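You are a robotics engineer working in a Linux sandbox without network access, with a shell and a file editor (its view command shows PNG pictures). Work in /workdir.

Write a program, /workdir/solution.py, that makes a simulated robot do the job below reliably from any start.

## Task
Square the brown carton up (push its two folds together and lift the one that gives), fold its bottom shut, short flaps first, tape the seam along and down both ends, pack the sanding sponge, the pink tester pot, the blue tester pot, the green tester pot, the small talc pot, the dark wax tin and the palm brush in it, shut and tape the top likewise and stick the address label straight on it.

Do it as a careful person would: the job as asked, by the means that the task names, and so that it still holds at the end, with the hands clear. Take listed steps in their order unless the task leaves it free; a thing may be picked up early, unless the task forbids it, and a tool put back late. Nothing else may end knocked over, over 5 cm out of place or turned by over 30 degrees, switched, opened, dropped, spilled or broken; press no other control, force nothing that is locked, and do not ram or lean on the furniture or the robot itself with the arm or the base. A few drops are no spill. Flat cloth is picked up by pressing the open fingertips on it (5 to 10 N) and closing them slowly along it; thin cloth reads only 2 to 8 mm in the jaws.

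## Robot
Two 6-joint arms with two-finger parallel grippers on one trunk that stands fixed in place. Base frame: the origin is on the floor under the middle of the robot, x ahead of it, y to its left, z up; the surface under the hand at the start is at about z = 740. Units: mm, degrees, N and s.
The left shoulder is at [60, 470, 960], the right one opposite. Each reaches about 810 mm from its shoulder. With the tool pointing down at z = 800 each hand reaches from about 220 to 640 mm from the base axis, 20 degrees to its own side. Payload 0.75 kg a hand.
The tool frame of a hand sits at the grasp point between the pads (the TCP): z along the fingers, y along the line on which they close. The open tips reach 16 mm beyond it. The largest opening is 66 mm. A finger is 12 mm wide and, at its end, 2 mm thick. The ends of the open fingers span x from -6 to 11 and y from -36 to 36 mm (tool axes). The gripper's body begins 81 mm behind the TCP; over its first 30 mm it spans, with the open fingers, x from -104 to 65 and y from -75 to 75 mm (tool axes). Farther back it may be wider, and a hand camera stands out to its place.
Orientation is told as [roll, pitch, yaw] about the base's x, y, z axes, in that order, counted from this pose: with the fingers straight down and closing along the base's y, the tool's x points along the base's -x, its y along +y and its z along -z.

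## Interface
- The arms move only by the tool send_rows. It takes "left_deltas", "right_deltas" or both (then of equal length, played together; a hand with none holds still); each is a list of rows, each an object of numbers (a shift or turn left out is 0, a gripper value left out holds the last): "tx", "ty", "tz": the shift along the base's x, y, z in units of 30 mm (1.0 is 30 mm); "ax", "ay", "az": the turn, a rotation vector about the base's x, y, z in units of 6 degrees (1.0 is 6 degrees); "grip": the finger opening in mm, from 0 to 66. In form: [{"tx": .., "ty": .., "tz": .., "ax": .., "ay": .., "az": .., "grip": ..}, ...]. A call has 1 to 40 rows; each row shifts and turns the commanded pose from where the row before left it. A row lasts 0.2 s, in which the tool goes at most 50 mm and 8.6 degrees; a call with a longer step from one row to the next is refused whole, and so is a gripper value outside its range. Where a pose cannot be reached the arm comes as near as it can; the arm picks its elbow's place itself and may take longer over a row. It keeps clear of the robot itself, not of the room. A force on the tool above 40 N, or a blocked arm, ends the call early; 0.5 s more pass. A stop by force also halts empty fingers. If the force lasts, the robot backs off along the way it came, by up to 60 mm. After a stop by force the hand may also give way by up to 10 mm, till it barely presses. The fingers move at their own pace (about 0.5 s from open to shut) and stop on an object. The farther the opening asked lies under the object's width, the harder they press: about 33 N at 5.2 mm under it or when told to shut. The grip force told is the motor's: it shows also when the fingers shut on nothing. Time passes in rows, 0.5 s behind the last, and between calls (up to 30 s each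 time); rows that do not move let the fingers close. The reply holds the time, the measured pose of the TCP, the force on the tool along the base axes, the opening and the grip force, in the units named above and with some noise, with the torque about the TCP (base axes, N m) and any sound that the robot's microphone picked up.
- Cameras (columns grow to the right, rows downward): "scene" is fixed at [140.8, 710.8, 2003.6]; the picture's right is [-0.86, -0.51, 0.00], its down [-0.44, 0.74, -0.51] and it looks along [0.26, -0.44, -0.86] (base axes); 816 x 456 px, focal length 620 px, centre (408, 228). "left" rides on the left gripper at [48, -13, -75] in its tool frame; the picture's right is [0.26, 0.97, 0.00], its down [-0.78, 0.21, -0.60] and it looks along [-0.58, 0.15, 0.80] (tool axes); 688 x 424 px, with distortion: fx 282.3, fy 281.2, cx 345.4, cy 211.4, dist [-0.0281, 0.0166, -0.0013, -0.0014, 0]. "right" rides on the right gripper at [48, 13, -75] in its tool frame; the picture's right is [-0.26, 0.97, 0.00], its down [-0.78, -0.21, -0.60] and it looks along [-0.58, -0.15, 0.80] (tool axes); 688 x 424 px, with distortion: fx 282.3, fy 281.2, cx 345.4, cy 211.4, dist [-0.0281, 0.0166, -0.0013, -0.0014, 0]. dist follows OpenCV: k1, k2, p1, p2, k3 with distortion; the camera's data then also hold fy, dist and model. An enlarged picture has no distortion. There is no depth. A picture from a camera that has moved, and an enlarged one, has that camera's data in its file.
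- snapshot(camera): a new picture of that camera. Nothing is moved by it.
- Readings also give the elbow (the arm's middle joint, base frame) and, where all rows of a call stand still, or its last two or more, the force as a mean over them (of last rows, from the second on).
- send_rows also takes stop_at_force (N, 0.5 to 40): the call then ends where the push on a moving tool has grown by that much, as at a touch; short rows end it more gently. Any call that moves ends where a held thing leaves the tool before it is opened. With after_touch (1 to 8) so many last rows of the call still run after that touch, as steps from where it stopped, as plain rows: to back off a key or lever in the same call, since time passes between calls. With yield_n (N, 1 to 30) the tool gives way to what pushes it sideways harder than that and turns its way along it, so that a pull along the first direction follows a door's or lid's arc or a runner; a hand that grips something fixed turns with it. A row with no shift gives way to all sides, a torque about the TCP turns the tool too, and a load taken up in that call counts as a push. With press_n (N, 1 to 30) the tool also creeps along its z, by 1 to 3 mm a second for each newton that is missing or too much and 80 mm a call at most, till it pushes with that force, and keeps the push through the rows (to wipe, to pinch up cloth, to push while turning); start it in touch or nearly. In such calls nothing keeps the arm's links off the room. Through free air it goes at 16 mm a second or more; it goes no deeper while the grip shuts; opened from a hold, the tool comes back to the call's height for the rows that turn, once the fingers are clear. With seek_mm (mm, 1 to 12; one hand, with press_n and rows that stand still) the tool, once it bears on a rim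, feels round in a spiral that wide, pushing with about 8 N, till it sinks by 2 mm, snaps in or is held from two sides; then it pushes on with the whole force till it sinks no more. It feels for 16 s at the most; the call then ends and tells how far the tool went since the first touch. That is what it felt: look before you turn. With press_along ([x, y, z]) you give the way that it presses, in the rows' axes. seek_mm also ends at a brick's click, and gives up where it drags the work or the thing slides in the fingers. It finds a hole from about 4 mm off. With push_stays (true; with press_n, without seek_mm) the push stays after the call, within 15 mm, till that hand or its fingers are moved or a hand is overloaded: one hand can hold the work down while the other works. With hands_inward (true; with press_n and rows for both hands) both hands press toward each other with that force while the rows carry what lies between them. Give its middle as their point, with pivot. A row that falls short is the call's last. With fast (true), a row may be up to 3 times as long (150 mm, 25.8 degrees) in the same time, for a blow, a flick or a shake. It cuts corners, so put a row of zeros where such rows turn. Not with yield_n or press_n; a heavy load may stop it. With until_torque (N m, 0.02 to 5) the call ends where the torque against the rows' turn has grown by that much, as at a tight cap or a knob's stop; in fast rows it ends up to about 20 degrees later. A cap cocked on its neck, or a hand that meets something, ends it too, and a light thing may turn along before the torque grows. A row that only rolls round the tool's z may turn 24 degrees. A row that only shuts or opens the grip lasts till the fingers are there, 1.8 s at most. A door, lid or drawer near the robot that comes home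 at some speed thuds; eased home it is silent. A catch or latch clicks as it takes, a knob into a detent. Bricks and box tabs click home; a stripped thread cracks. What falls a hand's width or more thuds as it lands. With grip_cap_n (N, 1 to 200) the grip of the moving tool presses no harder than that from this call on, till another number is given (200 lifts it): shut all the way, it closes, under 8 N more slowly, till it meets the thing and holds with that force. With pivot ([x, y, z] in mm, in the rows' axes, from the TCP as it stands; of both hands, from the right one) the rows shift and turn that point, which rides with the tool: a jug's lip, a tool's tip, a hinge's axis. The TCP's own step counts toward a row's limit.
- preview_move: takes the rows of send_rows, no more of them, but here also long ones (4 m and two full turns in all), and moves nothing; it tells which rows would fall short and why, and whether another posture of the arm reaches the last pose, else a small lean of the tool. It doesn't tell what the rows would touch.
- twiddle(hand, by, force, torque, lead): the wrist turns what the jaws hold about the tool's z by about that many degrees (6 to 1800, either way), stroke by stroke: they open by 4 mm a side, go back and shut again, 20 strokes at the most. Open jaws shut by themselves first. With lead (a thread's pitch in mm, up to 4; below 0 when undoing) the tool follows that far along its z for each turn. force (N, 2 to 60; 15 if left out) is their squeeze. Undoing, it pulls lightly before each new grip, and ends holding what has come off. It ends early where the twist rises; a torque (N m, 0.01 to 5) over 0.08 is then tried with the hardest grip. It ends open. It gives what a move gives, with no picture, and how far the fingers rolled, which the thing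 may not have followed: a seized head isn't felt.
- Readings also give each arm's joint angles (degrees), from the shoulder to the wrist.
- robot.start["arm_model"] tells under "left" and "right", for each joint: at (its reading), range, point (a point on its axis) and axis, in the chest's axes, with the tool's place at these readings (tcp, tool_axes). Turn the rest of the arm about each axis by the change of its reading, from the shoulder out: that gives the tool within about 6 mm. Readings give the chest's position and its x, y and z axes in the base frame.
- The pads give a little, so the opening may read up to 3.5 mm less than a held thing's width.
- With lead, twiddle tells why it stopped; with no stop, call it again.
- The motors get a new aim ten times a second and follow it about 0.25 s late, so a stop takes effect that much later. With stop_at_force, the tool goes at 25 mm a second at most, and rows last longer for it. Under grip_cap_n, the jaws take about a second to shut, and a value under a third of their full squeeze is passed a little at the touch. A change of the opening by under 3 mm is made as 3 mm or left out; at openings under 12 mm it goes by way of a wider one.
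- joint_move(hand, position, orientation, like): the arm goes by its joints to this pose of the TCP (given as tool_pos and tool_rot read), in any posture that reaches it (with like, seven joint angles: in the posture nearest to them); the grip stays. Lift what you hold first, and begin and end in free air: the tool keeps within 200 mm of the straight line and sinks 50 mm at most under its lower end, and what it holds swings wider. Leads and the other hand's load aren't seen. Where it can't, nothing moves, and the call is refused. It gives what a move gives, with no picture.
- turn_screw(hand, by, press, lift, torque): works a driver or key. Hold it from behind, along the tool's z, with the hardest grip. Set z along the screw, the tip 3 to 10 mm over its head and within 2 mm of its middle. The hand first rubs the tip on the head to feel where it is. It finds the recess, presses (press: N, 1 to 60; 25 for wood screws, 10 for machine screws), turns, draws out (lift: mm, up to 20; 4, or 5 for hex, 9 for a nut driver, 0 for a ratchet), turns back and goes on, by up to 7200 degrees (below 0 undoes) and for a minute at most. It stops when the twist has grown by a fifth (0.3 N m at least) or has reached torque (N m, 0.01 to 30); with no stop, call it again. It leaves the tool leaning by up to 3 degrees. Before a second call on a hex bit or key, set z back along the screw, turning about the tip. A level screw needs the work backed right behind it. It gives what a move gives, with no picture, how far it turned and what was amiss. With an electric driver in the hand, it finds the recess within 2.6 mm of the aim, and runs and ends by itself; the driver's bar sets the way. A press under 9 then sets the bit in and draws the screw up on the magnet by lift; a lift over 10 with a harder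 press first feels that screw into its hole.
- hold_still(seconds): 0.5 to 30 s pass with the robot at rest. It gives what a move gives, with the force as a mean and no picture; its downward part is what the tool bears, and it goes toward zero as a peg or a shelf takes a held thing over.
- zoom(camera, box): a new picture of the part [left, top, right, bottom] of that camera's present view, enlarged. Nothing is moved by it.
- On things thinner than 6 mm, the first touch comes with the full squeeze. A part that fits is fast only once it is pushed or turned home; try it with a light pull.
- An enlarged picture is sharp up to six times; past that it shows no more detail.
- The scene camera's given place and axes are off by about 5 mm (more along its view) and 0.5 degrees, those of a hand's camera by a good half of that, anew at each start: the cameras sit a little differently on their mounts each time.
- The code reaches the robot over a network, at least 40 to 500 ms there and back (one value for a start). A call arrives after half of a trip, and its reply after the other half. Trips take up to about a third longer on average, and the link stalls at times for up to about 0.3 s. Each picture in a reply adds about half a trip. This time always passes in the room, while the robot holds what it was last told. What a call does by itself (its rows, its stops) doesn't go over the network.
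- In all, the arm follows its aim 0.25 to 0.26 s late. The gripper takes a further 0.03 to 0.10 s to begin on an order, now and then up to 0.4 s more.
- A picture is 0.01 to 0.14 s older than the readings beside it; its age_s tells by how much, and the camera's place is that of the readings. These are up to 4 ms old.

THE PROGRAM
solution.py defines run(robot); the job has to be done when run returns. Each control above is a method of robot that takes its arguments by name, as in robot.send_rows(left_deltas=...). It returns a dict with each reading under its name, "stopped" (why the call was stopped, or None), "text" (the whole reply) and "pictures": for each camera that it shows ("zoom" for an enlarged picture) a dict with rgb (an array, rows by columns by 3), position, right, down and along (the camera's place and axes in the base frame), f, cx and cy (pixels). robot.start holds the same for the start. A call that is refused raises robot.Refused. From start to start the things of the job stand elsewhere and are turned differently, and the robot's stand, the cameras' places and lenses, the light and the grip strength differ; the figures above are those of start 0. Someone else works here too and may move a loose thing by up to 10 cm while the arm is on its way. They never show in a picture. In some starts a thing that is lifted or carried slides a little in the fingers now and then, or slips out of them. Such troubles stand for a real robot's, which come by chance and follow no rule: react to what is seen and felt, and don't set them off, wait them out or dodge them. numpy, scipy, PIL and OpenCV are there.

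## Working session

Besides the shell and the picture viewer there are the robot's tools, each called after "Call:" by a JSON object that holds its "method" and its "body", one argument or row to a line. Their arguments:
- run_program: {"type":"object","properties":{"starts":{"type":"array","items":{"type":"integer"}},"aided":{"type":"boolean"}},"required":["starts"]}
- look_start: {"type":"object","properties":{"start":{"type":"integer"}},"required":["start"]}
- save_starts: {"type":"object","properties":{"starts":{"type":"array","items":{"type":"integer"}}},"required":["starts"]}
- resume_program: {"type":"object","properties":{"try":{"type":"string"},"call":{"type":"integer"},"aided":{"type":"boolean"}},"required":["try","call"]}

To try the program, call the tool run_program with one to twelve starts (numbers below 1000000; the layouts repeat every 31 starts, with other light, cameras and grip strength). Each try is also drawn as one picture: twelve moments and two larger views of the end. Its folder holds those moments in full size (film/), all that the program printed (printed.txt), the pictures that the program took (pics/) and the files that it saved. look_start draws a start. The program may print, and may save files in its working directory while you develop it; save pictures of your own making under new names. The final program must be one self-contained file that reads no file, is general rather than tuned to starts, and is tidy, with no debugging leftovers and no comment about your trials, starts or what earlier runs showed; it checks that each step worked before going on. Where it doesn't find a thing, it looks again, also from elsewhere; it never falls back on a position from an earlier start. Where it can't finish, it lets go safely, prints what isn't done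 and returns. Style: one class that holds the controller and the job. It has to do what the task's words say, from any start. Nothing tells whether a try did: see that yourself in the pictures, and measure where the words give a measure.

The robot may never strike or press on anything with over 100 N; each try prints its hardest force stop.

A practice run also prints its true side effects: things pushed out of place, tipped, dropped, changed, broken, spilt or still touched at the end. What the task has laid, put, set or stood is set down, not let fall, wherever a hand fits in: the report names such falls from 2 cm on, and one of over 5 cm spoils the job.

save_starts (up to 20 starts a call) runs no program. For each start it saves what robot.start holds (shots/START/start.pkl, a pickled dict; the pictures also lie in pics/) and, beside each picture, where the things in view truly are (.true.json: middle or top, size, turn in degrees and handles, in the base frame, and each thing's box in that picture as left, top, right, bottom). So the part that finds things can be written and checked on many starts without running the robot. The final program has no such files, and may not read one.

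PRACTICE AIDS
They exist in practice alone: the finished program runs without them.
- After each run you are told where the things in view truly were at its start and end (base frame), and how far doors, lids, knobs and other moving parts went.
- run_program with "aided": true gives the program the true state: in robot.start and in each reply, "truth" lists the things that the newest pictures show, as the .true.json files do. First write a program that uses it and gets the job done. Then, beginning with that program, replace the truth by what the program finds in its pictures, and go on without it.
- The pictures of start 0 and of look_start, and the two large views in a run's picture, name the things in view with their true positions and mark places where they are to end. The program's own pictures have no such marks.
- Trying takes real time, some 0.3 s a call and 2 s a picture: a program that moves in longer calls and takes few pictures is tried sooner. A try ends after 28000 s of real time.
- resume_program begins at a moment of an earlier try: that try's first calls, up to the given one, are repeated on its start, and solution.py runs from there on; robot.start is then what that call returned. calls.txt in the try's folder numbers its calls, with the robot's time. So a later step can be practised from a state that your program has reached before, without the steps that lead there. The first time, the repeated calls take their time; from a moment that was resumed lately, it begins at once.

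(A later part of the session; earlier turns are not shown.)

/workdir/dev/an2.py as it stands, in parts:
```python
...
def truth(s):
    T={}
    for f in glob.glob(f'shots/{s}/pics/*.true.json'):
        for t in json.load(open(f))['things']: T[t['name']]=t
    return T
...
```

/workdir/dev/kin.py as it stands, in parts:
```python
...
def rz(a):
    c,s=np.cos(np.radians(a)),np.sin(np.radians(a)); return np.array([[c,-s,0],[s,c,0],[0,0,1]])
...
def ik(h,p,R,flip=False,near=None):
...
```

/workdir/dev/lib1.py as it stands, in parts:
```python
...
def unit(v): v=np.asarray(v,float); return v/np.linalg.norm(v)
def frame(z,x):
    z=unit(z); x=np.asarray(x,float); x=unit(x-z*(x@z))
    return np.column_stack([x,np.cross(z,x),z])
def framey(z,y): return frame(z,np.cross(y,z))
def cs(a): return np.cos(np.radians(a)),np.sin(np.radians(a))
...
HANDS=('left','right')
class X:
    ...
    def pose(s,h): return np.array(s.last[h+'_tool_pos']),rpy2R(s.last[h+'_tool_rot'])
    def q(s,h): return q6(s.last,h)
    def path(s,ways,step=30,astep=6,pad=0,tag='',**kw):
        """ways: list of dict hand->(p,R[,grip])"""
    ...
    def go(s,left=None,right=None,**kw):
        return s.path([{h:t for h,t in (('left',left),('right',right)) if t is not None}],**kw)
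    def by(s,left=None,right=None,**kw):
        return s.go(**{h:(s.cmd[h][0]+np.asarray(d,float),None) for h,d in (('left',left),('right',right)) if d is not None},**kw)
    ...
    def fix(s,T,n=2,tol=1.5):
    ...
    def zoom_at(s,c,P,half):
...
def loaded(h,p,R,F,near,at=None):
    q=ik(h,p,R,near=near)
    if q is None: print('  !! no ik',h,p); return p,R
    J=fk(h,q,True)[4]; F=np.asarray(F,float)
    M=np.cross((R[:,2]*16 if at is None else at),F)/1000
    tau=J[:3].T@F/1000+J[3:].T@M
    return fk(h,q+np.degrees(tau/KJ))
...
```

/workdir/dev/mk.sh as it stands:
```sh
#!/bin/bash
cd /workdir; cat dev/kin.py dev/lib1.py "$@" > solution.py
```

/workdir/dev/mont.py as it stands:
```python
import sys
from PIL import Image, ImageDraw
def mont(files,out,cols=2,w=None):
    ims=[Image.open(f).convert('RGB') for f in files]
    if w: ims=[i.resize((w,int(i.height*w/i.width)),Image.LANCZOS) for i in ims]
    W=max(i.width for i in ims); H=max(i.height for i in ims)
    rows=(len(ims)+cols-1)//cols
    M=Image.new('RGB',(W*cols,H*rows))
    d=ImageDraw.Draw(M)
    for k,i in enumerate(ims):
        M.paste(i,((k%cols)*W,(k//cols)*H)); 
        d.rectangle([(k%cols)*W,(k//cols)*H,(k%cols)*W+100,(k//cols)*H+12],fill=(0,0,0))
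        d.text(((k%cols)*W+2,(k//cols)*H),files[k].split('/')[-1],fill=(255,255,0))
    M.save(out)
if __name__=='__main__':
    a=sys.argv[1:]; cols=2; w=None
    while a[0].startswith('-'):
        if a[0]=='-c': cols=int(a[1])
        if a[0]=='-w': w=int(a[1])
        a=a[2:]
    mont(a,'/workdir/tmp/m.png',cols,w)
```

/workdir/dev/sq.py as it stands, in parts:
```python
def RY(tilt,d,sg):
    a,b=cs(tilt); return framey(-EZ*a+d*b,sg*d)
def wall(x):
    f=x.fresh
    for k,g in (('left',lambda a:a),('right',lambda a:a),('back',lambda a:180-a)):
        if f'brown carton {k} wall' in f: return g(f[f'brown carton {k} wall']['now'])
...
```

Call:
{"method": "run_program", "body": {
  "starts": [9],
  "aided": true
}}

```text
start 9: the program ran to its end; ended at 163 s after 130 calls; force stops 1, the hardest at 40 N; side effects: kit gun was pushed out of place; picture: runs/016_start9/film.png
truly, at the start (base frame, mm): brown carton middle [427.0, 141.0, 742.0], turned -87.0 degrees; sanding sponge middle [427.0, 377.0, 752.0], turned 69.0 degrees; brown carton inside top [377.0, 139.0, 828.0], turned -87.0 degrees; pink tester pot middle [332.0, 340.0, 762.0], turned -96.0 degrees; blue tester pot middle [435.0, 478.0, 762.0], turned 137.0 degrees; green tester pot middle [331.0, 558.0, 762.0], turned 155.0 degrees; small talc pot middle [517.0, 519.0, 762.0], turned -69.0 degrees; dark wax tin middle [302.0, 414.0, 753.0], turned -56.0 degrees; palm brush middle [270.0, 278.0, 761.0], turned 70.0 degrees; address label middle [518.0, -369.0, 815.0], turned -87.0 degrees; brown carton back bottom flap middle [337.0, -34.0, 752.0], turned to 0.0 degrees (shut 90.0, open 0.0); brown carton front bottom flap middle [328.0, 136.0, 742.0], turned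 to 0.0 degrees (shut 90.0, open 0.0); brown carton left bottom flap middle [330.0, 171.0, 749.0], turned to 0.0 degrees (shut 90.0, open 0.0); brown carton back wall middle [436.0, -28.0, 752.0], turned to 178.0 degrees (shut 90.0, open 0.0); brown carton left wall middle [425.0, 176.0, 749.0], turned to 2.0 degrees (shut 90.0, open 0.0); brown carton back top flap middle [534.0, -23.0, 752.0], turned to 0.0 degrees (shut 90.0, open 0.0)
truly, at the end (base frame, mm): brown carton middle [439.0, 169.0, 742.0], turned -78.0 degrees; sanding sponge middle [425.0, 401.0, 752.0], turned 68.0 degrees; brown carton inside top [390.0, 159.0, 828.0], turned -78.0 degrees; pink tester pot middle [325.0, 341.0, 762.0], turned -93.0 degrees; blue tester pot middle [435.0, 478.0, 762.0], turned 137.0 degrees; green tester pot middle [331.0, 558.0, 762.0], turned 155.0 degrees; small talc pot middle [517.0, 519.0, 762.0], turned -69.0 degrees; dark wax tin middle [302.0, 414.0, 753.0], turned -56.0 degrees; palm brush middle [265.0, 283.0, 761.0], turned 74.0 degrees; address label middle [518.0, -369.0, 815.0], turned -87.0 degrees; red tape gun middle [507.0, -270.0, 769.0], turned 9.0 degrees; brown carton left wall middle [432.0, 204.0, 749.0], turned to 2.0 degrees (shut 90.0, open 0.0); brown carton left bottom flap middle [339.0, 184.0, 748.0], turned to 0.2 degrees (shut 90.0, open 0.0); brown carton right wall middle [481.0, -31.0, 745.0], turned to 2.0 degrees (shut 90.0, open 0.0); label feeder middle [544.0, -368.0, 777.0], turned -87.0 degrees; brown carton right bottom flap middle [388.0, -51.0, 745.0], turned to -0.0 degrees (shut 90.0, open 0.0)
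truly, parts that move: brown carton back bottom flap turns from 90 (shut) to 0 (open) degrees: 0 at the start, 0 to 0.2 on the way, 0.2 at the end; brown carton front bottom flap turns from 90 (shut) to 0 (open) degrees: 0 at the start, 0 to 0.2 on the way, 0 at the end; brown carton left bottom flap turns from 90 (shut) to 0 (open) degrees: 0 at the start, 0 to 0.2 on the way, 0.2 at the end; brown carton back wall turns from 90 (shut) to 0 (open) degrees: 178 at the start, 173.3 to 178 on the way, 178 at the end; brown carton left wall turns from 90 (shut) to 0 (open) degrees: 2 at the start, 2 to 6.7 on the way, 2 at the end; brown carton back top flap turns from 90 (shut) to 0 (open) degrees: 0 at the start, 0 to 0 on the way, 0 at the end; brown carton left top flap turns from 90 (shut) to 0 (open) degrees: 0 at the start, 0 to 0.2 on the way, 0.2 at the end; brown carton front top flap turns from 90 (shut) to 0 (open) degrees: 0.2 at the start, 0.2 to 0.2 on the way, 0.2 at the end
(30, 3, 'y', 5, 0) z 743 740: 9:2.0 12:2.0 15:2.0 18:2.0 22:2.0 26:6.7 0.2 0.0 [-3.3, 25.1, 4.6]
[428.0, 138.0, 742.0] 2.0
(30, 3, 'y', 30, 3) z 744 740: 9:2.0 12:2.0 15:2.0 18:2.0 22:2.0 26:2.0 0.1 0.0 [0.1, 25.4, 1.8]
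[432.0, 135.0, 742.0] 2.0
(40, 0, 'y', 5, 0) z 740 740: 9:2.0 12:2.0 15:2.0 18:2.0 22:2.0 26:2.0 0.0 0.0 [-1.7, 1.5, 1.7]
[442.0, 181.0, 742.0] 2.0
(30, 3, 'x', 17, 0) z 742 742: 9:2.0 12:2.0 15:2.0 18:2.0 22:2.0 26:2.0 1.9 0.0 [3.1, -0.1, -4.3]
[439.0, 169.0, 742.0] 2.0
(30, 3, 'x', 24, 0) z 750 743: 9:2.0 12:2.0 15:2.0 18:2.0 22:2.0 26:2.0 2.0 0.0 [2.4, -0.3, -6.1]
[439.0, 169.0, 742.0] 2.0
```

```bash
cd /workdir; cat > dev/e.py <<'EOF'
def RX(tilt,d,sg):
    a,b=cs(tilt); return frame(-EZ*a+d*b,sg*d)
def run(robot):
    x=X(robot); x.verbose=False
    tip=lambda p,R: (p-R[:,2]*16,R)
    tp=lambda h: x.pose(h)[0]+x.pose(h)[1][:,2]*16
    c0=np.array(x.truth['brown carton']['centre']); c0[2]=740
    for cf in (('y',30,5,0),('y',24,5,0),('y',30,30,6),('y',30,30,8),('x+',24,5,0),('x+',17,5,0),('x-',17,5,0),('y',30,15,0)):
        t=x.truth['brown carton']; c=np.array(t['centre']); c[2]=740
        u=np.array([*cs(t['yaw']),0]); v=np.cross(EZ,u); V=0
        RL=RY(cf[1],u,-1) if cf[0]=='y' else RX(cf[1],u,1 if cf[0]=='x+' else -1); RR=RY(cf[2],-u,1)
        tl=c-140*u+V*v; tr=c+306*u+V*v
        x.go(left=(*tip(tl+100*EZ,RL),0),right=(*tip(tr+100*EZ,RR),0))
        x.go(left=tip(tl+45*EZ,RL),right=tip(tr+45*EZ,RR))
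        x.fix({'left':tip(tl+40*EZ,RL),'right':tip(tr+40*EZ,RR)})
        x.by(left=[0,0,-20],right=[0,0,-20],step=7)
        for h in HANDS: x.by(**{h:[0,0,-40]},step=4,stop_at_force=7)
        A=tp('left'); C=tp('right'); out=f'{cf} z {A[2]:.0f} {C[2]:.0f}:'
        A=c0*[0,0,0]+c-122*u+V*v+EZ*(A[2]-740); C=c+292*u+V*v+EZ*(C[2]-740)
        up=0
        if cf[3]:
            z0=tp('right')[2]
            for i in range(8):
                e=z0+cf[3]-tp('right')[2]
                if e<0.7: break
                x.by(right=[0,0,e*0.8],pad=1); up+=e*0.8
        def sq(F,dz,pad=2):
            return x.go(left=loaded('left',*tip(A,RL),u*F,x.q('left')),right=loaded('right',*tip(C+EZ*dz,RR),-u*F,x.q('right')),step=8,pad=pad)
        sq(0,up*.6); sq(7,up*.6); d=(tp('right')-tp('left'))@u; out+=f" d {d:.0f} z {tp('left')[2]:.1f} {tp('right')[2]:.1f} |"
        if d>405:
          for F in (10,13,16,19,22,25,28,31):
            sq(F,25+up*.6,3)
            x.zoom_at('scene',c+80*u,220); a=wall(x); out+=f' {F}:{a}'
            if a>4 or x.last['stopped'] or (tp('right')-tp('left'))@u<400: break
        print(out,x.last['left_contact_force'],x.last['stopped'] or '')
        sq(7,-2); sq(0,-2)
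        x.by(left=-u*14,right=u*14,step=8,pad=1)
        x.by(left=[0,0,100],right=[0,0,100])
        x.zoom_at('scene',c+80*u,220); print(x.truth['brown carton']['centre'],x.truth['brown carton']['yaw'],wall(x))
EOF
dev/mk.sh dev/sq.py dev/e.py
```

```text
(no output)
```

Call:
{"method": "run_program", "body": {
  "starts": [17],
  "aided": true
}}

```text
start 17: the program crashed; ended at 0 s after 0 calls; force stops 0; side effects: none; picture: runs/017_start17/film.png
truly, at the start (base frame, mm): sanding sponge middle [512.0, 402.0, 752.0], turned -141.0 degrees; brown carton inside top [269.0, 94.0, 828.0], turned -83.0 degrees; pink tester pot middle [420.0, 455.0, 762.0], turned 82.0 degrees; blue tester pot middle [312.0, 289.0, 762.0], turned -4.0 degrees; green tester pot middle [352.0, 456.0, 762.0], turned -107.0 degrees; small talc pot middle [246.0, 490.0, 762.0], turned -108.0 degrees; dark wax tin middle [409.0, 298.0, 753.0], turned -128.0 degrees; palm brush middle [277.0, 366.0, 761.0], turned 101.0 degrees; address label middle [487.0, -414.0, 815.0], turned -87.0 degrees; brown carton back wall middle [338.0, -69.0, 752.0], turned to 178.0 degrees (shut 90.0, open 0.0); brown carton front bottom flap middle [220.0, 88.0, 742.0], turned to 0.0 degrees (shut 90.0, open 0.0); brown carton left wall middle [314.0, 135.0, 749.0], turned to 2.0 degrees (shut 90.0, open 0.0); brown carton back bottom flap middle [240.0, -81.0, 752.0], turned to 0.0 degrees (shut 90.0, open 0.0); brown carton left bottom flap middle [220.0, 123.0, 749.0], turned to 0.0 degrees (shut 90.0, open 0.0); brown carton front top flap middle [416.0, 112.0, 742.0], turned to 0.0 degrees (shut 90.0, open 0.0); brown carton left top flap middle [408.0, 146.0, 749.0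], turned to 0.0 degrees (shut 90.0, open 0.0)
truly, at the end (base frame, mm): sanding sponge middle [512.0, 402.0, 752.0], turned -141.0 degrees; brown carton inside top [269.0, 94.0, 828.0], turned -83.0 degrees; pink tester pot middle [420.0, 455.0, 762.0], turned 82.0 degrees; blue tester pot middle [312.0, 289.0, 762.0], turned -4.0 degrees; green tester pot middle [352.0, 456.0, 762.0], turned -107.0 degrees; small talc pot middle [246.0, 490.0, 762.0], turned -108.0 degrees; dark wax tin middle [409.0, 298.0, 753.0], turned -128.0 degrees; palm brush middle [277.0, 366.0, 761.0], turned 101.0 degrees; address label middle [487.0, -414.0, 815.0], turned -87.0 degrees; brown carton back wall middle [338.0, -69.0, 752.0], turned to 178.0 degrees (shut 90.0, open 0.0); brown carton front bottom flap middle [220.0, 88.0, 742.0], turned to 0.0 degrees (shut 90.0, open 0.0); brown carton left wall middle [314.0, 135.0, 749.0], turned to 2.0 degrees (shut 90.0, open 0.0); brown carton back bottom flap middle [240.0, -81.0, 752.0], turned to 0.0 degrees (shut 90.0, open 0.0); brown carton left bottom flap middle [220.0, 123.0, 749.0], turned to 0.0 degrees (shut 90.0, open 0.0); brown carton front top flap middle [416.0, 112.0, 742.0], turned to 0.0 degrees (shut 90.0, open 0.0); brown carton left top flap middle [408.0, 146.0, 749.0], turned to 0.0 degrees (shut 90.0, open 0.0)
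truly, parts that move: brown carton back wall turns from 90 (shut) to 0 (open) degrees: 178 at the start, 178 to 178 on the way, 178 at the end; brown carton front bottom flap turns from 90 (shut) to 0 (open) degrees: 0 at the start, 0 to 0 on the way, 0 at the end; brown carton left wall turns from 90 (shut) to 0 (open) degrees: 2 at the start, 2 to 2 on the way, 2 at the end; brown carton back bottom flap turns from 90 (shut) to 0 (open) degrees: 0 at the start, 0 to 0 on the way, 0 at the end; brown carton left bottom flap turns from 90 (shut) to 0 (open) degrees: 0 at the start, 0 to 0 on the way, 0 at the end; brown carton front top flap turns from 90 (shut) to 0 (open) degrees: 0 at the start, 0 to 0 on the way, 0 at the end; brown carton left top flap turns from 90 (shut) to 0 (open) degrees: 0 at the start, 0 to 0 on the way, 0 at the end
Traceback (most recent call last):
  File "solution.py", line 222, in run
    c0=np.array(x.truth['brown carton']['centre']); c0[2]=740
                ~~~~~~~^^^^^^^^^^^^^^^^
KeyError: 'brown carton'
```

```bash
cd /workdir; cat >> dev/lib1.py <<'EOF'
def flatc(x):
    t=x.truth['brown carton inside']; u=np.array([*cs(t['yaw']),0]); v=np.cross(EZ,u)
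    c=np.array(t['top'])+49.5*v; c[2]=740
    return c,u,v
EOF
python3 - <<'EOF'
s=open('/workdir/dev/e.py').read()
s=s.replace("    c0=np.array(x.truth['brown carton']['centre']); c0[2]=740\n","")
s=s.replace("""        t=x.truth['brown carton']; c=np.array(t['centre']); c[2]=740
        u=np.array([*cs(t['yaw']),0]); v=np.cross(EZ,u); V=0""","        c,u,v=flatc(x); V=0").replace("c0*[0,0,0]+","")
s=s.replace("print(x.truth['brown carton']['centre'],x.truth['brown carton']['yaw'],wall(x))","print(flatc(x)[:2],wall(x))")
open('/workdir/dev/e.py','w').write(s)
EOF
dev/mk.sh dev/sq.py dev/e.py
```

```text
(no output)
```

Call:
{"method": "run_program", "body": {
  "starts": [17],
  "aided": true
}}

```text
start 17: the program ran to its end; ended at 206 s after 132 calls; force stops 0; side effects: none; picture: runs/018_start17/film.png
truly, at the start (base frame, mm): sanding sponge middle [512.0, 402.0, 752.0], turned -141.0 degrees; brown carton inside top [269.0, 94.0, 828.0], turned -83.0 degrees; pink tester pot middle [420.0, 455.0, 762.0], turned 82.0 degrees; blue tester pot middle [312.0, 289.0, 762.0], turned -4.0 degrees; green tester pot middle [352.0, 456.0, 762.0], turned -107.0 degrees; small talc pot middle [246.0, 490.0, 762.0], turned -108.0 degrees; dark wax tin middle [409.0, 298.0, 753.0], turned -128.0 degrees; palm brush middle [277.0, 366.0, 761.0], turned 101.0 degrees; address label middle [487.0, -414.0, 815.0], turned -87.0 degrees; brown carton back wall middle [338.0, -69.0, 752.0], turned to 178.0 degrees (shut 90.0, open 0.0); brown carton front bottom flap middle [220.0, 88.0, 742.0], turned to 0.0 degrees (shut 90.0, open 0.0); brown carton left wall middle [314.0, 135.0, 749.0], turned to 2.0 degrees (shut 90.0, open 0.0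); brown carton back bottom flap middle [240.0, -81.0, 752.0], turned to 0.0 degrees (shut 90.0, open 0.0); brown carton left bottom flap middle [220.0, 123.0, 749.0], turned to 0.0 degrees (shut 90.0, open 0.0); brown carton front top flap middle [416.0, 112.0, 742.0], turned to 0.0 degrees (shut 90.0, open 0.0); brown carton left top flap middle [408.0, 146.0, 749.0], turned to 0.0 degrees (shut 90.0, open 0.0)
truly, at the end (base frame, mm): brown carton middle [333.0, 54.0, 742.0], turned -81.0 degrees; sanding sponge middle [512.0, 402.0, 752.0], turned -141.0 degrees; brown carton inside top [284.0, 47.0, 828.0], turned -81.0 degrees; pink tester pot middle [420.0, 455.0, 762.0], turned 82.0 degrees; blue tester pot middle [323.0, 273.0, 762.0], turned -9.0 degrees; green tester pot middle [352.0, 456.0, 762.0], turned -107.0 degrees; small talc pot middle [246.0, 490.0, 762.0], turned -108.0 degrees; dark wax tin middle [409.0, 298.0, 753.0], turned -128.0 degrees; palm brush middle [277.0, 366.0, 761.0], turned 101.0 degrees; address label middle [487.0, -414.0, 815.0], turned -87.0 degrees; red tape gun middle [413.0, -293.0, 769.0], turned 8.0 degrees; brown carton right wall middle [364.0, -148.0, 745.0], turned to 2.0 degrees (shut 90.0, open 0.0); brown carton left wall middle [328.0, 89.0, 749.0], turned to 2.0 degrees (shut 90.0, open 0.0); brown carton back wall middle [359.0, -114.0, 752.0], turned to 178.0 degrees (shut 90.0, open 0.0); brown carton left bottom flap middle [234.0, 75.0, 749.0], turned to 0.0 degrees (shut 90.0, open 0.0); brown carton left top flap middle [422.0, 103.0, 749.0], turned to 0.0 degrees (shut 90.0, open 0.0)
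truly, parts that move: brown carton back wall turns from 90 (shut) to 0 (open) degrees: 178 at the start, 172.1 to 178 on the way, 178 at the end; brown carton front bottom flap turns from 90 (shut) to 0 (open) degrees: 0 at the start, 0 to 0.1 on the way, 0.1 at the end; brown carton left wall turns from 90 (shut) to 0 (open) degrees: 2 at the start, 2 to 7.9 on the way, 2 at the end; brown carton back bottom flap turns from 90 (shut) to 0 (open) degrees: 0 at the start, 0 to 0 on the way, 0 at the end; brown carton left bottom flap turns from 90 (shut) to 0 (open) degrees: 0 at the start, 0 to 0 on the way, 0 at the end; brown carton front top flap turns from 90 (shut) to 0 (open) degrees: 0 at the start, 0 to 0 on the way, 0 at the end; brown carton left top flap turns from 90 (shut) to 0 (open) degrees: 0 at the start, 0 to 0 on the way, 0 at the end; brown carton back top flap turns from 90 (shut) to 0 (open) degrees: 0 at the start, 0 to 0 on the way, 0 at the end
('y', 30, 5, 0) z 757 740: d 401 z 758.1 742.9 | [-2.8, 2.6, -0.4] 
(array([318.2, 107.2, 740. ]), array([ 0.1, -1. ,  0. ])) 2.0
('y', 24, 5, 0) z 754 740: d 399 z 756.5 743.1 | [-2.9, 2.6, 2.9] 
(array([318.2, 114.2, 740. ]), array([ 0.1, -1. ,  0. ])) 2.0
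('y', 30, 30, 6) z 761 746: d 390 z 763.9 756.9 | [-2.8, 2.9, 3.9] 
(array([316.1, 113. , 740. ]), array([ 0.1, -1. ,  0. ])) 2.0
('y', 30, 30, 8) z 762 746: d 382 z 764.7 759.5 | [-4.7, 3.2, 1.9] 
(array([315.1, 112. , 740. ]), array([ 0.1, -1. ,  0. ])) 2.0
('x+', 24, 5, 0) z 755 740: d 382 z 756.8 741.1 | [-3.1, 3.0, 0.7] 
(array([316.1, 118. , 740. ]), array([ 0.1, -1. ,  0. ])) 2.0
('x+', 17, 5, 0) z 742 740: d 420 z 742.5 740.5 | 10:2.0 13:7.6 [-4.9, 22.1, 10.9] 
(array([324.1,  97. , 740. ]), array([ 0.1, -1. ,  0. ])) 2.0
('x-', 17, 5, 0) z 744 740: d 413 z 745.3 740.4 | 10:2.0 13:2.0 16:2.0 19:7.9 [-8.5, 27.1, 5.1] 
(array([329. ,  78.9, 740. ]), array([ 0.1, -1. ,  0. ])) 2.0
('y', 30, 15, 0) z 745 756: d 376 z 751.6 757.8 | [-2.6, 4.7, 12.3] 
(array([332.9,  54.7, 740. ]), array([ 0.2, -1. ,  0. ])) 2.0
```

```bash
cd /workdir; cat > dev/sq.py <<'EOF'
def RY(tilt,d,sg):
    a,b=cs(tilt); return framey(-EZ*a+d*b,sg*d)
def RX(tilt,d,sg):
    a,b=cs(tilt); return frame(-EZ*a+d*b,sg*d)
def wall(x):
    f=x.fresh
    for k,g in (('left',lambda a:a),('right',lambda a:a),('back',lambda a:180-a)):
        if f'brown carton {k} wall' in f: return g(f[f'brown carton {k} wall']['now'])
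def square(x,over=135,hold=0,V=-30):
    tip=lambda p,R,y=0: (p-R[:,2]*16-R[:,1]*y,R)
    tp=lambda h,y=0: x.pose(h)[0]+x.pose(h)[1]@[0,y,16]
    c,u,v=flatc(x)
    def RLf(t,roll): return RX(t,u,1)@rz(-roll)
    RL=RLf(18,0); RR=RY(5,-u,1); Y=0
    tl=c-140*u+V*v; tr=c+308*u+V*v
    x.go(left=(*tip(tl+100*EZ,RL),0),right=(*tip(tr+100*EZ,RR,Y),0))
    x.go(left=tip(tl+45*EZ,RL),right=tip(tr+45*EZ,RR,Y))
    x.fix({'left':tip(tl+40*EZ,RL),'right':tip(tr+40*EZ,RR,Y)})
    x.by(left=[0,0,-20],right=[0,0,-20],step=7)
    for h in HANDS:
        x.by(**{h:[0,0,-40]},step=4,stop_at_force=7)
    A=tp('left'); C=tp('right',Y); print(A,C); A=c-124*u+V*v+EZ*(A[2]-740); C=c+292*u+V*v+EZ*(C[2]-740)
    def sq(F,th,tl=(18,0),tr=5,lift=None,pad=2,sh=0,left=True,dz=0,**kw):
        ca,sa=cs(th); Cn=C+u*(170*(ca-1)+sh)+EZ*(dz+(170*sa if lift is None else lift)); An=A+u*sh
        d=unit(Cn-An)
        return x.go(left=loaded('left',*tip(An,RLf(*tl)),d*F,x.q('left')) if left is True else left,right=loaded('right',*tip(Cn,RY(tr,-u,1),Y),-d*F,x.q('right')),step=8,pad=pad)
    def show(tag):
        x.zoom_at('scene',c+100*u+[0,0,60],260)
        a=wall(x); b=x.fresh.get('brown carton',{})
        l,r=tp('left'),tp('right',Y)
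        print(tag,'ang',a,b.get('centre'),b.get('tilt'),'L',np.array([(l-c)@u,(l-c)@v,l[2]]),'R',np.array([(r-c)@u,(r-c)@v,r[2]]),x.last['left_contact_force'][1],x.last['right_contact_force'][1:],(x.last.get('stopped') or '')[:60])
        return a
    sq(0,0); sq(8,0)
    for F in (12,15,18,22,25,28):
        sq(F,0,lift=25,pad=4)
        if show(F)>4: break
    else: return
    for F,th,tl_,tr_,sh in ((14,14,(18,0),5,0),(10,22,(18,0),5,5),(7,35,(22,0),5,20),(5,50,(32,90),10,50),(4,70,(42,90),15,85),(4,90,(50,90),15,110)):
        sq(F,th,tl_,tr_,sh=sh)
        if th>40: show((F,th))
    sq(3,100,(50,90),15,sh=110,dz=-12); show(100)
    x.by(left=-u*60+EZ*30,step=10); show('left off')
    x.by(left=-u*110+EZ*100)
    for th in (110,120,over):
        sq(1,th,tr=20,sh=110,left=None,dz=-15); show(th)
    if hold: x.r.hold_still(seconds=hold)
    for th in (120,105,90):
        sq(0,th,tr=20,sh=110,left=None,dz=-12); show(th)
    sq(0,80,tr=20,sh=110,left=None,dz=-12); show(80)
    x.by(right=u*50,step=6); show('free')
    x.r.hold_still(seconds=5); show('later')
EOF
cat > dev/e.py <<'EOF'
def run(robot):
    x=X(robot); x.verbose=False
    square(x)
EOF
dev/mk.sh dev/sq.py dev/e.py; python3 - <<'EOF'
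import sys; sys.path.insert(0,'/workdir/dev')
exec(open('/workdir/dev/kin.py').read()); exec(open('/workdir/dev/lib1.py').read()); exec(open('/workdir/dev/sq.py').read())
u=np.array([0.05,-1,0]); u=unit(u)
for r in (0,-90,90): print(r,ik('left',[400,260,760],RX(30,u,1)@rz(r)))
print(ik('left',[400,260,760],RY(30,u,-1)))
EOF
```

```text
0 [ 18.2  29.6 119.8  58.5  33.2  60.2]
-90 [ 18.2  29.6 119.8  58.5  33.2 150.2]
90 [ 18.2  29.6 119.8  58.5  33.2 -29.8]
[ 18.2  29.6 119.8  58.5  33.2 -29.8]
```

```bash
cd /workdir; sed -i 's/RX(t,u,1)@rz(-roll)/RX(t,u,1)@rz(roll)/' dev/sq.py; dev/mk.sh dev/sq.py dev/e.py
```

```text
(no output)
```

Call:
{"method": "run_program", "body": {
  "starts": [9],
  "aided": true
}}

```text
start 9: the program ran to its end; ended at 73 s after 53 calls; force stops 0; side effects: none; picture: runs/019_start9/film.png
truly, at the start (base frame, mm): brown carton middle [427.0, 141.0, 742.0], turned -87.0 degrees; sanding sponge middle [427.0, 377.0, 752.0], turned 69.0 degrees; brown carton inside top [377.0, 139.0, 828.0], turned -87.0 degrees; pink tester pot middle [332.0, 340.0, 762.0], turned -96.0 degrees; blue tester pot middle [435.0, 478.0, 762.0], turned 137.0 degrees; green tester pot middle [331.0, 558.0, 762.0], turned 155.0 degrees; small talc pot middle [517.0, 519.0, 762.0], turned -69.0 degrees; dark wax tin middle [302.0, 414.0, 753.0], turned -56.0 degrees; palm brush middle [270.0, 278.0, 761.0], turned 70.0 degrees; address label middle [518.0, -369.0, 815.0], turned -87.0 degrees; brown carton back bottom flap middle [337.0, -34.0, 752.0], turned to 0.0 degrees (shut 90.0, open 0.0); brown carton front bottom flap middle [328.0, 136.0, 742.0], turned to 0.0 degrees (shut 90.0, open 0.0); brown carton left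 bottom flap middle [330.0, 171.0, 749.0], turned to 0.0 degrees (shut 90.0, open 0.0); brown carton back wall middle [436.0, -28.0, 752.0], turned to 178.0 degrees (shut 90.0, open 0.0); brown carton left wall middle [425.0, 176.0, 749.0], turned to 2.0 degrees (shut 90.0, open 0.0); brown carton back top flap middle [534.0, -23.0, 752.0], turned to 0.0 degrees (shut 90.0, open 0.0)
truly, at the end (base frame, mm): brown carton middle [411.0, 168.0, 764.0], turned -89.0 degrees; sanding sponge middle [427.0, 377.0, 752.0], turned 69.0 degrees; brown carton inside top [362.0, 151.0, 849.0], turned -89.0 degrees; pink tester pot middle [332.0, 340.0, 762.0], turned -96.0 degrees; blue tester pot middle [435.0, 478.0, 762.0], turned 137.0 degrees; green tester pot middle [331.0, 558.0, 762.0], turned 155.0 degrees; small talc pot middle [517.0, 519.0, 762.0], turned -69.0 degrees; dark wax tin middle [302.0, 414.0, 753.0], turned -56.0 degrees; palm brush middle [270.0, 278.0, 761.0], turned 70.0 degrees; address label middle [518.0, -369.0, 815.0], turned -87.0 degrees; brown carton left wall middle [411.0, 208.0, 823.0], turned to 33.4 degrees (shut 90.0, open 0.0); brown carton left bottom flap middle [316.0, 206.0, 823.0], turned to -0.2 degrees (shut 90.0, open 0.0); red tape gun middle [460.0, -226.0, 769.0], turned 2.0 degrees; brown carton left top flap middle [505.0, 210.0, 823.0], turned to 0.0 degrees (shut 90.0, open 0.0); brown carton right wall middle [416.0, -30.0, 775.0], turned to 33.4 degrees (shut 90.0, open 0.0); brown carton back wall middle [415.0, 11.0, 833.0], turned to 146.6 degrees (shut 90.0, open 0.0)
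truly, parts that move: brown carton back bottom flap turns from 90 (shut) to 0 (open) degrees: 0 at the start, 0 to 0.1 on the way, 0.1 at the end; brown carton front bottom flap turns from 90 (shut) to 0 (open) degrees: 0 at the start, 0 to 0 on the way, 0 at the end; brown carton left bottom flap turns from 90 (shut) to 0 (open) degrees: 0 at the start, -0.2 to 0 on the way, -0.2 at the end; brown carton back wall turns from 90 (shut) to 0 (open) degrees: 178 at the start, 79.2 to 178 on the way, 146.6 at the end; brown carton left wall turns from 90 (shut) to 0 (open) degrees: 2 at the start, 2 to 100.8 on the way, 33.4 at the end; brown carton back top flap turns from 90 (shut) to 0 (open) degrees: 0 at the start, 0 to 0 on the way, 0 at the end; brown carton left top flap turns from 90 (shut) to 0 (open) degrees: 0 at the start, 0 to 0 on the way, 0 at the end; brown carton right wall turns from 90 (shut) to 0 (open) degrees: 48.8 at the start, 33.4 to 100.8 on the way, 33.4 at the end
[388.4 280.1 743. ] [ 412.3 -166.5  740. ]
12 ang 2.0 [425.0, 136.0, 745.0] 1 L [-123.9  -29.8  744.9] R [295.9 -38.9 751.8] 12.2 [-9.8, -6.7] 
15 ang 2.0 [425.0, 136.0, 745.0] 1 L [-123.5  -29.7  744.9] R [295.9 -38.6 752.4] 14.3 [-12.3, -5.6] 
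18 ang 2.0 [425.0, 136.0, 745.0] 1 L [-123.4  -29.8  744.9] R [295.5 -38.4 753.1] 17.5 [-14.9, -6.9] 
22 ang 2.0 [425.0, 136.0, 745.0] 2 L [-123.3  -29.8  744.9] R [295.2 -38.7 754.1] 21.0 [-20.8, -5.4] 
25 ang 2.0 [425.0, 136.0, 745.0] 2 L [-123.4  -29.7  744.8] R [294.7 -38.7 754.8] 24.1 [-22.1, -4.3] 
28 ang 6.5 [426.0, 136.0, 742.0] 0 L [-123.2  -29.8  745.1] R [294.2 -38.  755.7] 27.2 [-26.6, -4.2] 
(5, 50) ang 48.8 [421.0, 91.0, 742.0] 0 L [-77.3 -28.6 744.9] R [284.4 -30.3 865.1] 8.2 [-3.2, -0.4] 
(4, 70) ang 66.6 [426.0, 61.0, 742.0] 0 L [-48.5 -24.7 743.1] R [271.9 -27.5 894.1] 8.8 [-4.6, -0.6] 
(4, 90) ang 93.8 [421.0, 25.0, 745.0] 1 L [-13.1 -32.4 745.6] R [232.3 -35.2 909.3] 3.5 [-8.6, -1.3] 
100 ang 100.8 [429.0, 27.0, 744.0] 1 L [-17.7 -26.2 746.1] R [213.  -25.8 895.2] 6.1 [-12.7, 0.4] 
left off ang 89.7 [416.0, 81.0, 755.0] 6 L [-70.3 -32.8 770. ] R [203.6 -34.4 894.8] -2.4 [-8.0, 0.5] 
110 ang 34.1 [411.0, 168.0, 764.0] 11 L [-177.3  -32.   872.4] R [177.3 -33.2 884. ] -0.9 [-8.5, 0.9] 
120 ang 34.1 [411.0, 168.0, 764.0] 11 L [-177.3  -32.   872.7] R [149.4 -35.2 870. ] -0.1 [-8.6, -0.1] 
135 ang 34.1 [411.0, 168.0, 764.0] 11 L [-177.5  -31.9  872.9] R [114.3 -32.8 843.9] -0.5 [-10.0, 0.3] 
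120 ang 33.4 [411.0, 168.0, 764.0] 11 L [-177.6  -32.   873.2] R [149.8 -30.2 861.6] -0.5 [11.1, -2.9] 
105 ang 33.4 [411.0, 168.0, 764.0] 11 L [-177.7  -32.1  873.6] R [190.1 -31.  880. ] 0.1 [10.9, -2.0] 
90 ang 33.4 [411.0, 168.0, 764.0] 11 L [-177.7  -32.1  873.9] R [233.7 -30.5 888.8] -0.9 [8.8, -1.4] 
80 ang 33.4 [411.0, 168.0, 764.0] 11 L [-177.7  -32.1  874.1] R [262.9 -30.4 887.2] 0.7 [7.2, -1.0] 
free ang 33.4 [411.0, 168.0, 764.0] 11 L [-177.8  -32.   874.3] R [311.4 -30.5 889.7] 0.1 [6.0, -1.5] 
later ang 33.4 [411.0, 168.0, 764.0] 11 L [-177.8  -32.   874.3] R [311.4 -30.5 889.7] 0.1 [6.0, -1.5]
```

```bash
cd /workdir; tr '\n' ';' < runs/019_start9/calls.txt | cut -c1-1200; cat > dev/e.py <<'EOF'
def run(robot):
    x=X(robot); x.verbose=False
    P=np.array([425,0,820.]); u=np.array([0.05,-1,0])
    for i in range(3):
        x.zoom_at('scene',P,260); print(wall(x))
        robot.hold_still(seconds=20)
    for i in range(6):
        x.by(right=u*25-EZ*max(0,i-1)*6,step=8); x.zoom_at('scene',P,260); print(i,wall(x),x.last['right_contact_force'],x.last['left_contact_force'])
    x.by(right=EZ*60); x.zoom_at('scene',P,260); print(wall(x))
EOF
dev/mk.sh dev/sq.py dev/e.py
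```

```text
1 3.9 s send_rows;2 5.0 s send_rows;3 6.0 s send_rows;4 6.8 s send_rows;5 8.1 s send_rows;6 10.1 s send_rows;7 12.4 s send_rows;8 14.1 s send_rows;9 15.7 s send_rows;10 18.0 s send_rows;11 18.1 s zoom;12 19.8 s send_rows;13 20.0 s zoom;14 21.7 s send_rows;15 21.8 s zoom;16 23.8 s send_rows;17 23.9 s zoom;18 25.6 s send_rows;19 25.8 s zoom;20 27.5 s send_rows;21 27.7 s zoom;22 29.8 s send_rows;23 31.5 s send_rows;24 33.5 s send_rows;25 37.8 s send_rows;26 37.9 s zoom;27 39.9 s send_rows;28 40.0 s zoom;29 42.1 s send_rows;30 42.3 s zoom;31 44.2 s send_rows;32 44.4 s zoom;33 46.5 s send_rows;34 46.6 s zoom;35 48.3 s send_rows;36 50.2 s send_rows;37 50.3 s zoom;38 52.3 s send_rows;39 52.4 s zoom;40 54.7 s send_rows;41 54.9 s zoom;42 57.2 s send_rows;43 57.4 s zoom;44 59.7 s send_rows;45 59.8 s zoom;46 62.2 s send_rows;47 62.3 s zoom;48 64.2 s send_rows;49 64.4 s zoom;50 66.9 s send_rows;51 67.0 s zoom;52 72.7 s hold_still;53 72.9 s zoom;
```

Call:
{"method": "resume_program", "body": {
  "try": "019_start9",
  "call": 32,
  "aided": true
}}

```text
start 9: the program ran to its end; ended at 119 s after 21 calls; force stops 0; side effects: kit carton left is still touched; picture: runs/020_start9/film.png
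truly, at the start (base frame, mm): brown carton middle [427.0, 141.0, 742.0], turned -87.0 degrees; sanding sponge middle [427.0, 377.0, 752.0], turned 69.0 degrees; brown carton inside top [377.0, 139.0, 828.0], turned -87.0 degrees; pink tester pot middle [332.0, 340.0, 762.0], turned -96.0 degrees; blue tester pot middle [435.0, 478.0, 762.0], turned 137.0 degrees; green tester pot middle [331.0, 558.0, 762.0], turned 155.0 degrees; small talc pot middle [517.0, 519.0, 762.0], turned -69.0 degrees; dark wax tin middle [302.0, 414.0, 753.0], turned -56.0 degrees; palm brush middle [270.0, 278.0, 761.0], turned 70.0 degrees; address label middle [518.0, -369.0, 815.0], turned -87.0 degrees; brown carton back bottom flap middle [337.0, -34.0, 752.0], turned to 0.0 degrees (shut 90.0, open 0.0); brown carton front bottom flap middle [328.0, 136.0, 742.0], turned to 0.0 degrees (shut 90.0, open 0.0); brown carton left bottom flap middle [330.0, 171.0, 749.0], turned to 0.0 degrees (shut 90.0, open 0.0); brown carton back wall middle [436.0, -28.0, 752.0], turned to 178.0 degrees (shut 90.0, open 0.0); brown carton left wall middle [425.0, 176.0, 749.0], turned to 2.0 degrees (shut 90.0, open 0.0); brown carton back top flap middle [534.0, -23.0, 752.0], turned to 0.0 degrees (shut 90.0, open 0.0)
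truly, at the end (base frame, mm): brown carton middle [421.0, 22.0, 742.0], turned -83.0 degrees; sanding sponge middle [427.0, 377.0, 752.0], turned 69.0 degrees; brown carton inside top [372.0, 16.0, 828.0], turned -83.0 degrees; pink tester pot middle [332.0, 340.0, 762.0], turned -96.0 degrees; blue tester pot middle [435.0, 478.0, 762.0], turned 137.0 degrees; green tester pot middle [331.0, 558.0, 762.0], turned 155.0 degrees; small talc pot middle [517.0, 519.0, 762.0], turned -69.0 degrees; dark wax tin middle [302.0, 414.0, 753.0], turned -56.0 degrees; palm brush middle [270.0, 278.0, 761.0], turned 70.0 degrees; address label middle [518.0, -369.0, 815.0], turned -87.0 degrees; brown carton left wall middle [414.0, 85.0, 807.0], turned to 47.0 degrees (shut 90.0, open 0.0); brown carton left bottom flap middle [320.0, 74.0, 807.0], turned to 0.0 degrees (shut 90.0, open 0.0); brown carton right wall middle [443.0, -156.0, 805.0], turned to 47.0 degrees (shut 90.0, open 0.0); brown carton right bottom flap middle [348.0, -167.0, 804.0], turned to -0.0 degrees (shut 90.0, open 0.0); brown carton back wall middle [435.0, -93.0, 870.0], turned to 133.0 degrees (shut 90.0, open 0.0); brown carton back bottom flap middle [337.0, -105.0, 870.0], turned to 0.0 degrees (shut 90.0, open 0.0)
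truly, parts that move: brown carton back bottom flap turns from 90 (shut) to 0 (open) degrees: 0 at the start, 0 to 0 on the way, 0 at the end; brown carton front bottom flap turns from 90 (shut) to 0 (open) degrees: 0 at the start, 0 to 0 on the way, 0 at the end; brown carton left bottom flap turns from 90 (shut) to 0 (open) degrees: 0 at the start, 0 to 0 on the way, 0 at the end; brown carton back wall turns from 90 (shut) to 0 (open) degrees: 178 at the start, 77.8 to 178 on the way, 133 at the end; brown carton left wall turns from 90 (shut) to 0 (open) degrees: 2 at the start, 2 to 102.2 on the way, 47 at the end; brown carton back top flap turns from 90 (shut) to 0 (open) degrees: 0 at the start, 0 to 0 on the way, 0 at the end; brown carton left top flap turns from 90 (shut) to 0 (open) degrees: 0 at the start, 0 to 0 on the way, 0 at the end; brown carton right wall turns from 90 (shut) to 0 (open) degrees: 100.8 at the start, 47 to 101.3 on the way, 47 at the end
100.8
101.3
101.8
0 97.3 [10.4, 10.2, -1.2] [-0.9, 1.1, -0.4]
1 89.2 [10.2, 8.2, -1.6] [-1.0, 0.7, -0.6]
2 81.0 [9.4, 5.8, -2.0] [0.2, 1.7, -0.6]
3 72.9 [9.7, 5.4, -2.3] [-0.1, 0.8, -0.4]
4 64.2 [8.8, 5.8, -2.7] [-0.8, 1.0, -0.1]
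5 54.6 [6.6, 2.4, -0.1] [-0.7, 0.9, -0.4]
47.4
```

```bash
cd /workdir; cat > dev/e.py <<'EOF'
def run(robot):
    x=X(robot); x.verbose=False
    tip=lambda p,R,y=0: (p-R[:,2]*16-R[:,1]*y,R)
    tp=lambda h,y=0: x.pose(h)[0]+x.pose(h)[1]@[0,y,16]
    c=np.array([427,141,740.]); u=np.array([*cs(-87),0]); v=np.cross(EZ,u); V=-30
    def show(tag):
        x.zoom_at('scene',c+100*u+[0,0,100],280)
        a=wall(x); b=x.fresh.get('brown carton',{})
        l,r=tp('left'),tp('right')
        print(tag,'ang',a,b.get('centre'),b.get('tilt'),'L',np.array([(l-c)@u,(l-c)@v,l[2]]),'R',np.array([(r-c)@u,(r-c)@v,r[2]]),'d',round(np.linalg.norm(l-r)),x.last['left_contact_force'][1:],x.last['right_contact_force'][1:],(x.last.get('stopped') or '')[:60])
    def st(th,k,tl,tr,m=110):
        ca,sa=cs(th); A=np.array([-240.,0]); C=np.array([170*ca,170*sa]); phi=np.arctan2(170*sa,240+170*ca)*k
        M=np.array([[np.cos(phi),np.sin(phi)],[-np.sin(phi),np.cos(phi)]]); A=M@A; C=M@C; o=m-(A[0]+C[0])/2
        P=lambda a:c+V*v+u*(a[0]+o)+EZ*(a[1])
        x.go(left=tip(P(A)-u*4+EZ*2,RY(tl,u,-1)),right=tip(P(C)+u*2-EZ*4,RY(tr,-u,1)),step=10,pad=1)
    for a in ((60,.5,35,10),(75,.8,38,10),(90,1,40,10),(105,1,45,10),(120,1,50,10),(135,1,55,10),(150,1,60,10)):
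        st(*a); show(a)
    for a in ((135,1,55,10),(120,.9,55,10),(105,.6,55,10),(95,.3,55,10),(85,.1,50,10),(75,0,50,10),(60,0,50,10)):
        st(*a); show(a)
    x.by(right=u*40+EZ*50); show('free')
EOF
dev/mk.sh dev/sq.py dev/e.py
```

```text
(no output)
```

Call:
{"method": "resume_program", "body": {
  "try": "019_start9",
  "call": 26,
  "aided": true
}}

```text
start 9: the program ran to its end; ended at 66 s after 31 calls; force stops 0; side effects: none; picture: runs/021_start9/film.png
truly, at the start (base frame, mm): brown carton middle [427.0, 141.0, 742.0], turned -87.0 degrees; sanding sponge middle [427.0, 377.0, 752.0], turned 69.0 degrees; brown carton inside top [377.0, 139.0, 828.0], turned -87.0 degrees; pink tester pot middle [332.0, 340.0, 762.0], turned -96.0 degrees; blue tester pot middle [435.0, 478.0, 762.0], turned 137.0 degrees; green tester pot middle [331.0, 558.0, 762.0], turned 155.0 degrees; small talc pot middle [517.0, 519.0, 762.0], turned -69.0 degrees; dark wax tin middle [302.0, 414.0, 753.0], turned -56.0 degrees; palm brush middle [270.0, 278.0, 761.0], turned 70.0 degrees; address label middle [518.0, -369.0, 815.0], turned -87.0 degrees; brown carton back bottom flap middle [337.0, -34.0, 752.0], turned to 0.0 degrees (shut 90.0, open 0.0); brown carton front bottom flap middle [328.0, 136.0, 742.0], turned to 0.0 degrees (shut 90.0, open 0.0); brown carton left bottom flap middle [330.0, 171.0, 749.0], turned to 0.0 degrees (shut 90.0, open 0.0); brown carton back wall middle [436.0, -28.0, 752.0], turned to 178.0 degrees (shut 90.0, open 0.0); brown carton left wall middle [425.0, 176.0, 749.0], turned to 2.0 degrees (shut 90.0, open 0.0); brown carton back top flap middle [534.0, -23.0, 752.0], turned to 0.0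 degrees (shut 90.0, open 0.0)
truly, at the end (base frame, mm): brown carton middle [423.0, 23.0, 742.0], turned -80.0 degrees; sanding sponge middle [427.0, 377.0, 752.0], turned 69.0 degrees; pink tester pot middle [332.0, 340.0, 762.0], turned -96.0 degrees; blue tester pot middle [435.0, 478.0, 762.0], turned 137.0 degrees; green tester pot middle [331.0, 558.0, 762.0], turned 155.0 degrees; small talc pot middle [517.0, 519.0, 762.0], turned -69.0 degrees; dark wax tin middle [302.0, 414.0, 753.0], turned -56.0 degrees; palm brush middle [270.0, 278.0, 761.0], turned 70.0 degrees; address label middle [518.0, -369.0, 815.0], turned -87.0 degrees; brown carton left wall middle [403.0, 140.0, 829.0], turned to 87.9 degrees (shut 90.0, open 0.0); brown carton left bottom flap middle [309.0, 124.0, 829.0], turned to 0.0 degrees (shut 90.0, open 0.0); brown carton right wall middle [445.0, -100.0, 829.0], turned to 87.9 degrees (shut 90.0, open 0.0); brown carton right bottom flap middle [351.0, -117.0, 828.0], turned to -0.6 degrees (shut 90.0, open 0.0); brown carton left top flap middle [496.0, 156.0, 829.0], turned to 0.0 degrees (shut 90.0, open 0.0); brown carton front bottom flap middle [326.0, 6.0, 743.0], turned to 1.1 degrees (shut 90.0, open 0.0); brown carton back wall middle [424.0, 17.0, 915.0], turned to 92.1 degrees (shut 90.0, open 0.0)
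truly, parts that move: brown carton back bottom flap turns from 90 (shut) to 0 (open) degrees: 0 at the start, 0 to 0 on the way, 0 at the end; brown carton front bottom flap turns from 90 (shut) to 0 (open) degrees: 0 at the start, 0 to 1.1 on the way, 1.1 at the end; brown carton left bottom flap turns from 90 (shut) to 0 (open) degrees: 0 at the start, 0 to 0 on the way, 0 at the end; brown carton back wall turns from 90 (shut) to 0 (open) degrees: 178 at the start, 45 to 178 on the way, 92.1 at the end; brown carton left wall turns from 90 (shut) to 0 (open) degrees: 2 at the start, 2 to 135.1 on the way, 87.9 at the end; brown carton back top flap turns from 90 (shut) to 0 (open) degrees: 0 at the start, 0 to 0 on the way, 0 at the end; brown carton left top flap turns from 90 (shut) to 0 (open) degrees: 0 at the start, 0 to 0 on the way, 0 at the end; brown carton right wall turns from 90 (shut) to 0 (open) degrees: 48.8 at the start, 48.8 to 135 on the way, 87.9 at the end
(60, 0.5, 35, 10) ang 57.0 [419.0, 88.0, 759.0] 8 L [-70.5 -33.1 780.1] R [286.3 -28.8 865.4] d 367 [6.9, -7.4] [-2.3, 3.5] 
(75, 0.8, 38, 10) ang 72.8 [421.0, 82.0, 782.0] 20 L [-56.8 -31.5 829.7] R [278.  -29.3 872.9] d 338 [5.3, -5.8] [-9.3, 1.6] 
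(90, 1, 40, 10) ang 90.6 [422.0, 74.0, 803.0] 31 L [-37.1 -32.3 871.7] R [260.2 -28.2 884.2] d 298 [2.3, -6.4] [-12.5, 4.6] 
(105, 1, 45, 10) ang 106.7 [427.0, 64.0, 812.0] 36 L [-22.2 -24.4 890.7] R [235.2 -30.5 897.6] d 258 [6.6, 0.1] [-9.4, 2.4] 
(120, 1, 50, 10) ang 124.7 [426.0, 45.0, 821.0] 42 L [  3.6 -26.4 908.6] R [211.9 -33.3 906.3] d 208 [7.2, 3.6] [-10.8, 0.1] 
(135, 1, 55, 10) ang 135.0 [430.0, 25.0, 821.0] 41 L [ 23.1 -27.6 907.8] R [202.  -25.1 908.9] d 179 [11.7, 1.7] [-17.8, -0.7] 
(150, 1, 60, 10) ang 135.1 [451.0, 20.0, 815.0] 38 L [ 24.2  -9.  894.6] R [203.2  -3.3 906.8] d 180 [24.7, 3.6] [-23.2, 8.8] 
(135, 1, 55, 10) ang 135.0 [440.0, 22.0, 817.0] 37 L [ 25.  -28.  894.5] R [202.6 -16.7 905.7] d 178 [3.2, -9.4] [4.6, 5.8] 
(120, 0.9, 55, 10) ang 130.6 [425.0, 25.0, 811.0] 35 L [ 12.8 -32.6 887.2] R [206.7 -36.1 898.7] d 194 [-3.3, -5.4] [11.0, 1.4] 
(105, 0.6, 55, 10) ang 116.5 [424.0, 29.0, 791.0] 24 L [ -3.2 -31.8 843.6] R [223.9 -35.7 898.4] d 234 [-0.4, 2.9] [9.4, -0.8] 
(95, 0.3, 55, 10) ang 107.3 [423.0, 23.0, 765.0] 11 L [ -8.  -34.8 790.1] R [226.  -37.3 899.3] d 258 [2.1, 3.5] [9.8, -0.2] 
(85, 0.1, 50, 10) ang 95.2 [423.0, 23.0, 742.0] 0 L [-14.4 -35.4 759.2] R [230.9 -38.2 899.3] d 282 [1.9, 3.1] [10.1, 0.5] 
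(75, 0, 50, 10) ang 92.1 [423.0, 23.0, 742.0] 0 L [-20.9 -34.  746.5] R [240.8 -38.3 896.3] d 302 [-0.3, 4.7] [9.4, -1.4] 
(60, 0, 50, 10) ang 88.0 [423.0, 23.0, 742.0] 0 L [-41.8 -34.4 742.2] R [261.5 -38.9 878.5] d 332 [-2.6, -2.4] [9.3, -1.2] 
free ang 87.9 [423.0, 23.0, 742.0] 0 L [-41.8 -34.6 742.2] R [300.4 -35.7 930.9] d 391 [-1.4, -3.5] [7.5, -1.1]
```

```bash
cd /workdir; for d in 003_start3 004_start3 005_start1; do echo $d $(ls runs/$d/pics/*.png | xargs -n1 basename | tr '\n' ' '); done; python3 dev/mont.py -c 5 -w 380 $(ls runs/004_start3/pics/*.png runs/003_start3/pics/*.png | grep -v 000_ | head -30)
```

```text
003_start3 000_left.png 000_right.png 000_scene.png 005_scene.png 006_zoom.png 007_zoom.png 008_zoom.png 011_right.png 012_zoom.png 014_right.png 015_zoom.png 018_right.png 019_zoom.png 022_right.png 023_zoom.png
004_start3 000_left.png 000_right.png 000_scene.png 002_zoom.png 006_right.png 007_zoom.png 012_right.png 013_zoom.png 018_right.png 019_zoom.png 024_right.png 025_zoom.png 029_left.png 030_zoom.png
005_start1 000_left.png 000_right.png 000_scene.png 002_scene.png 004_right.png 005_zoom.png 008_right.png 009_zoom.png 011_right.png 012_zoom.png 013_zoom.png
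```

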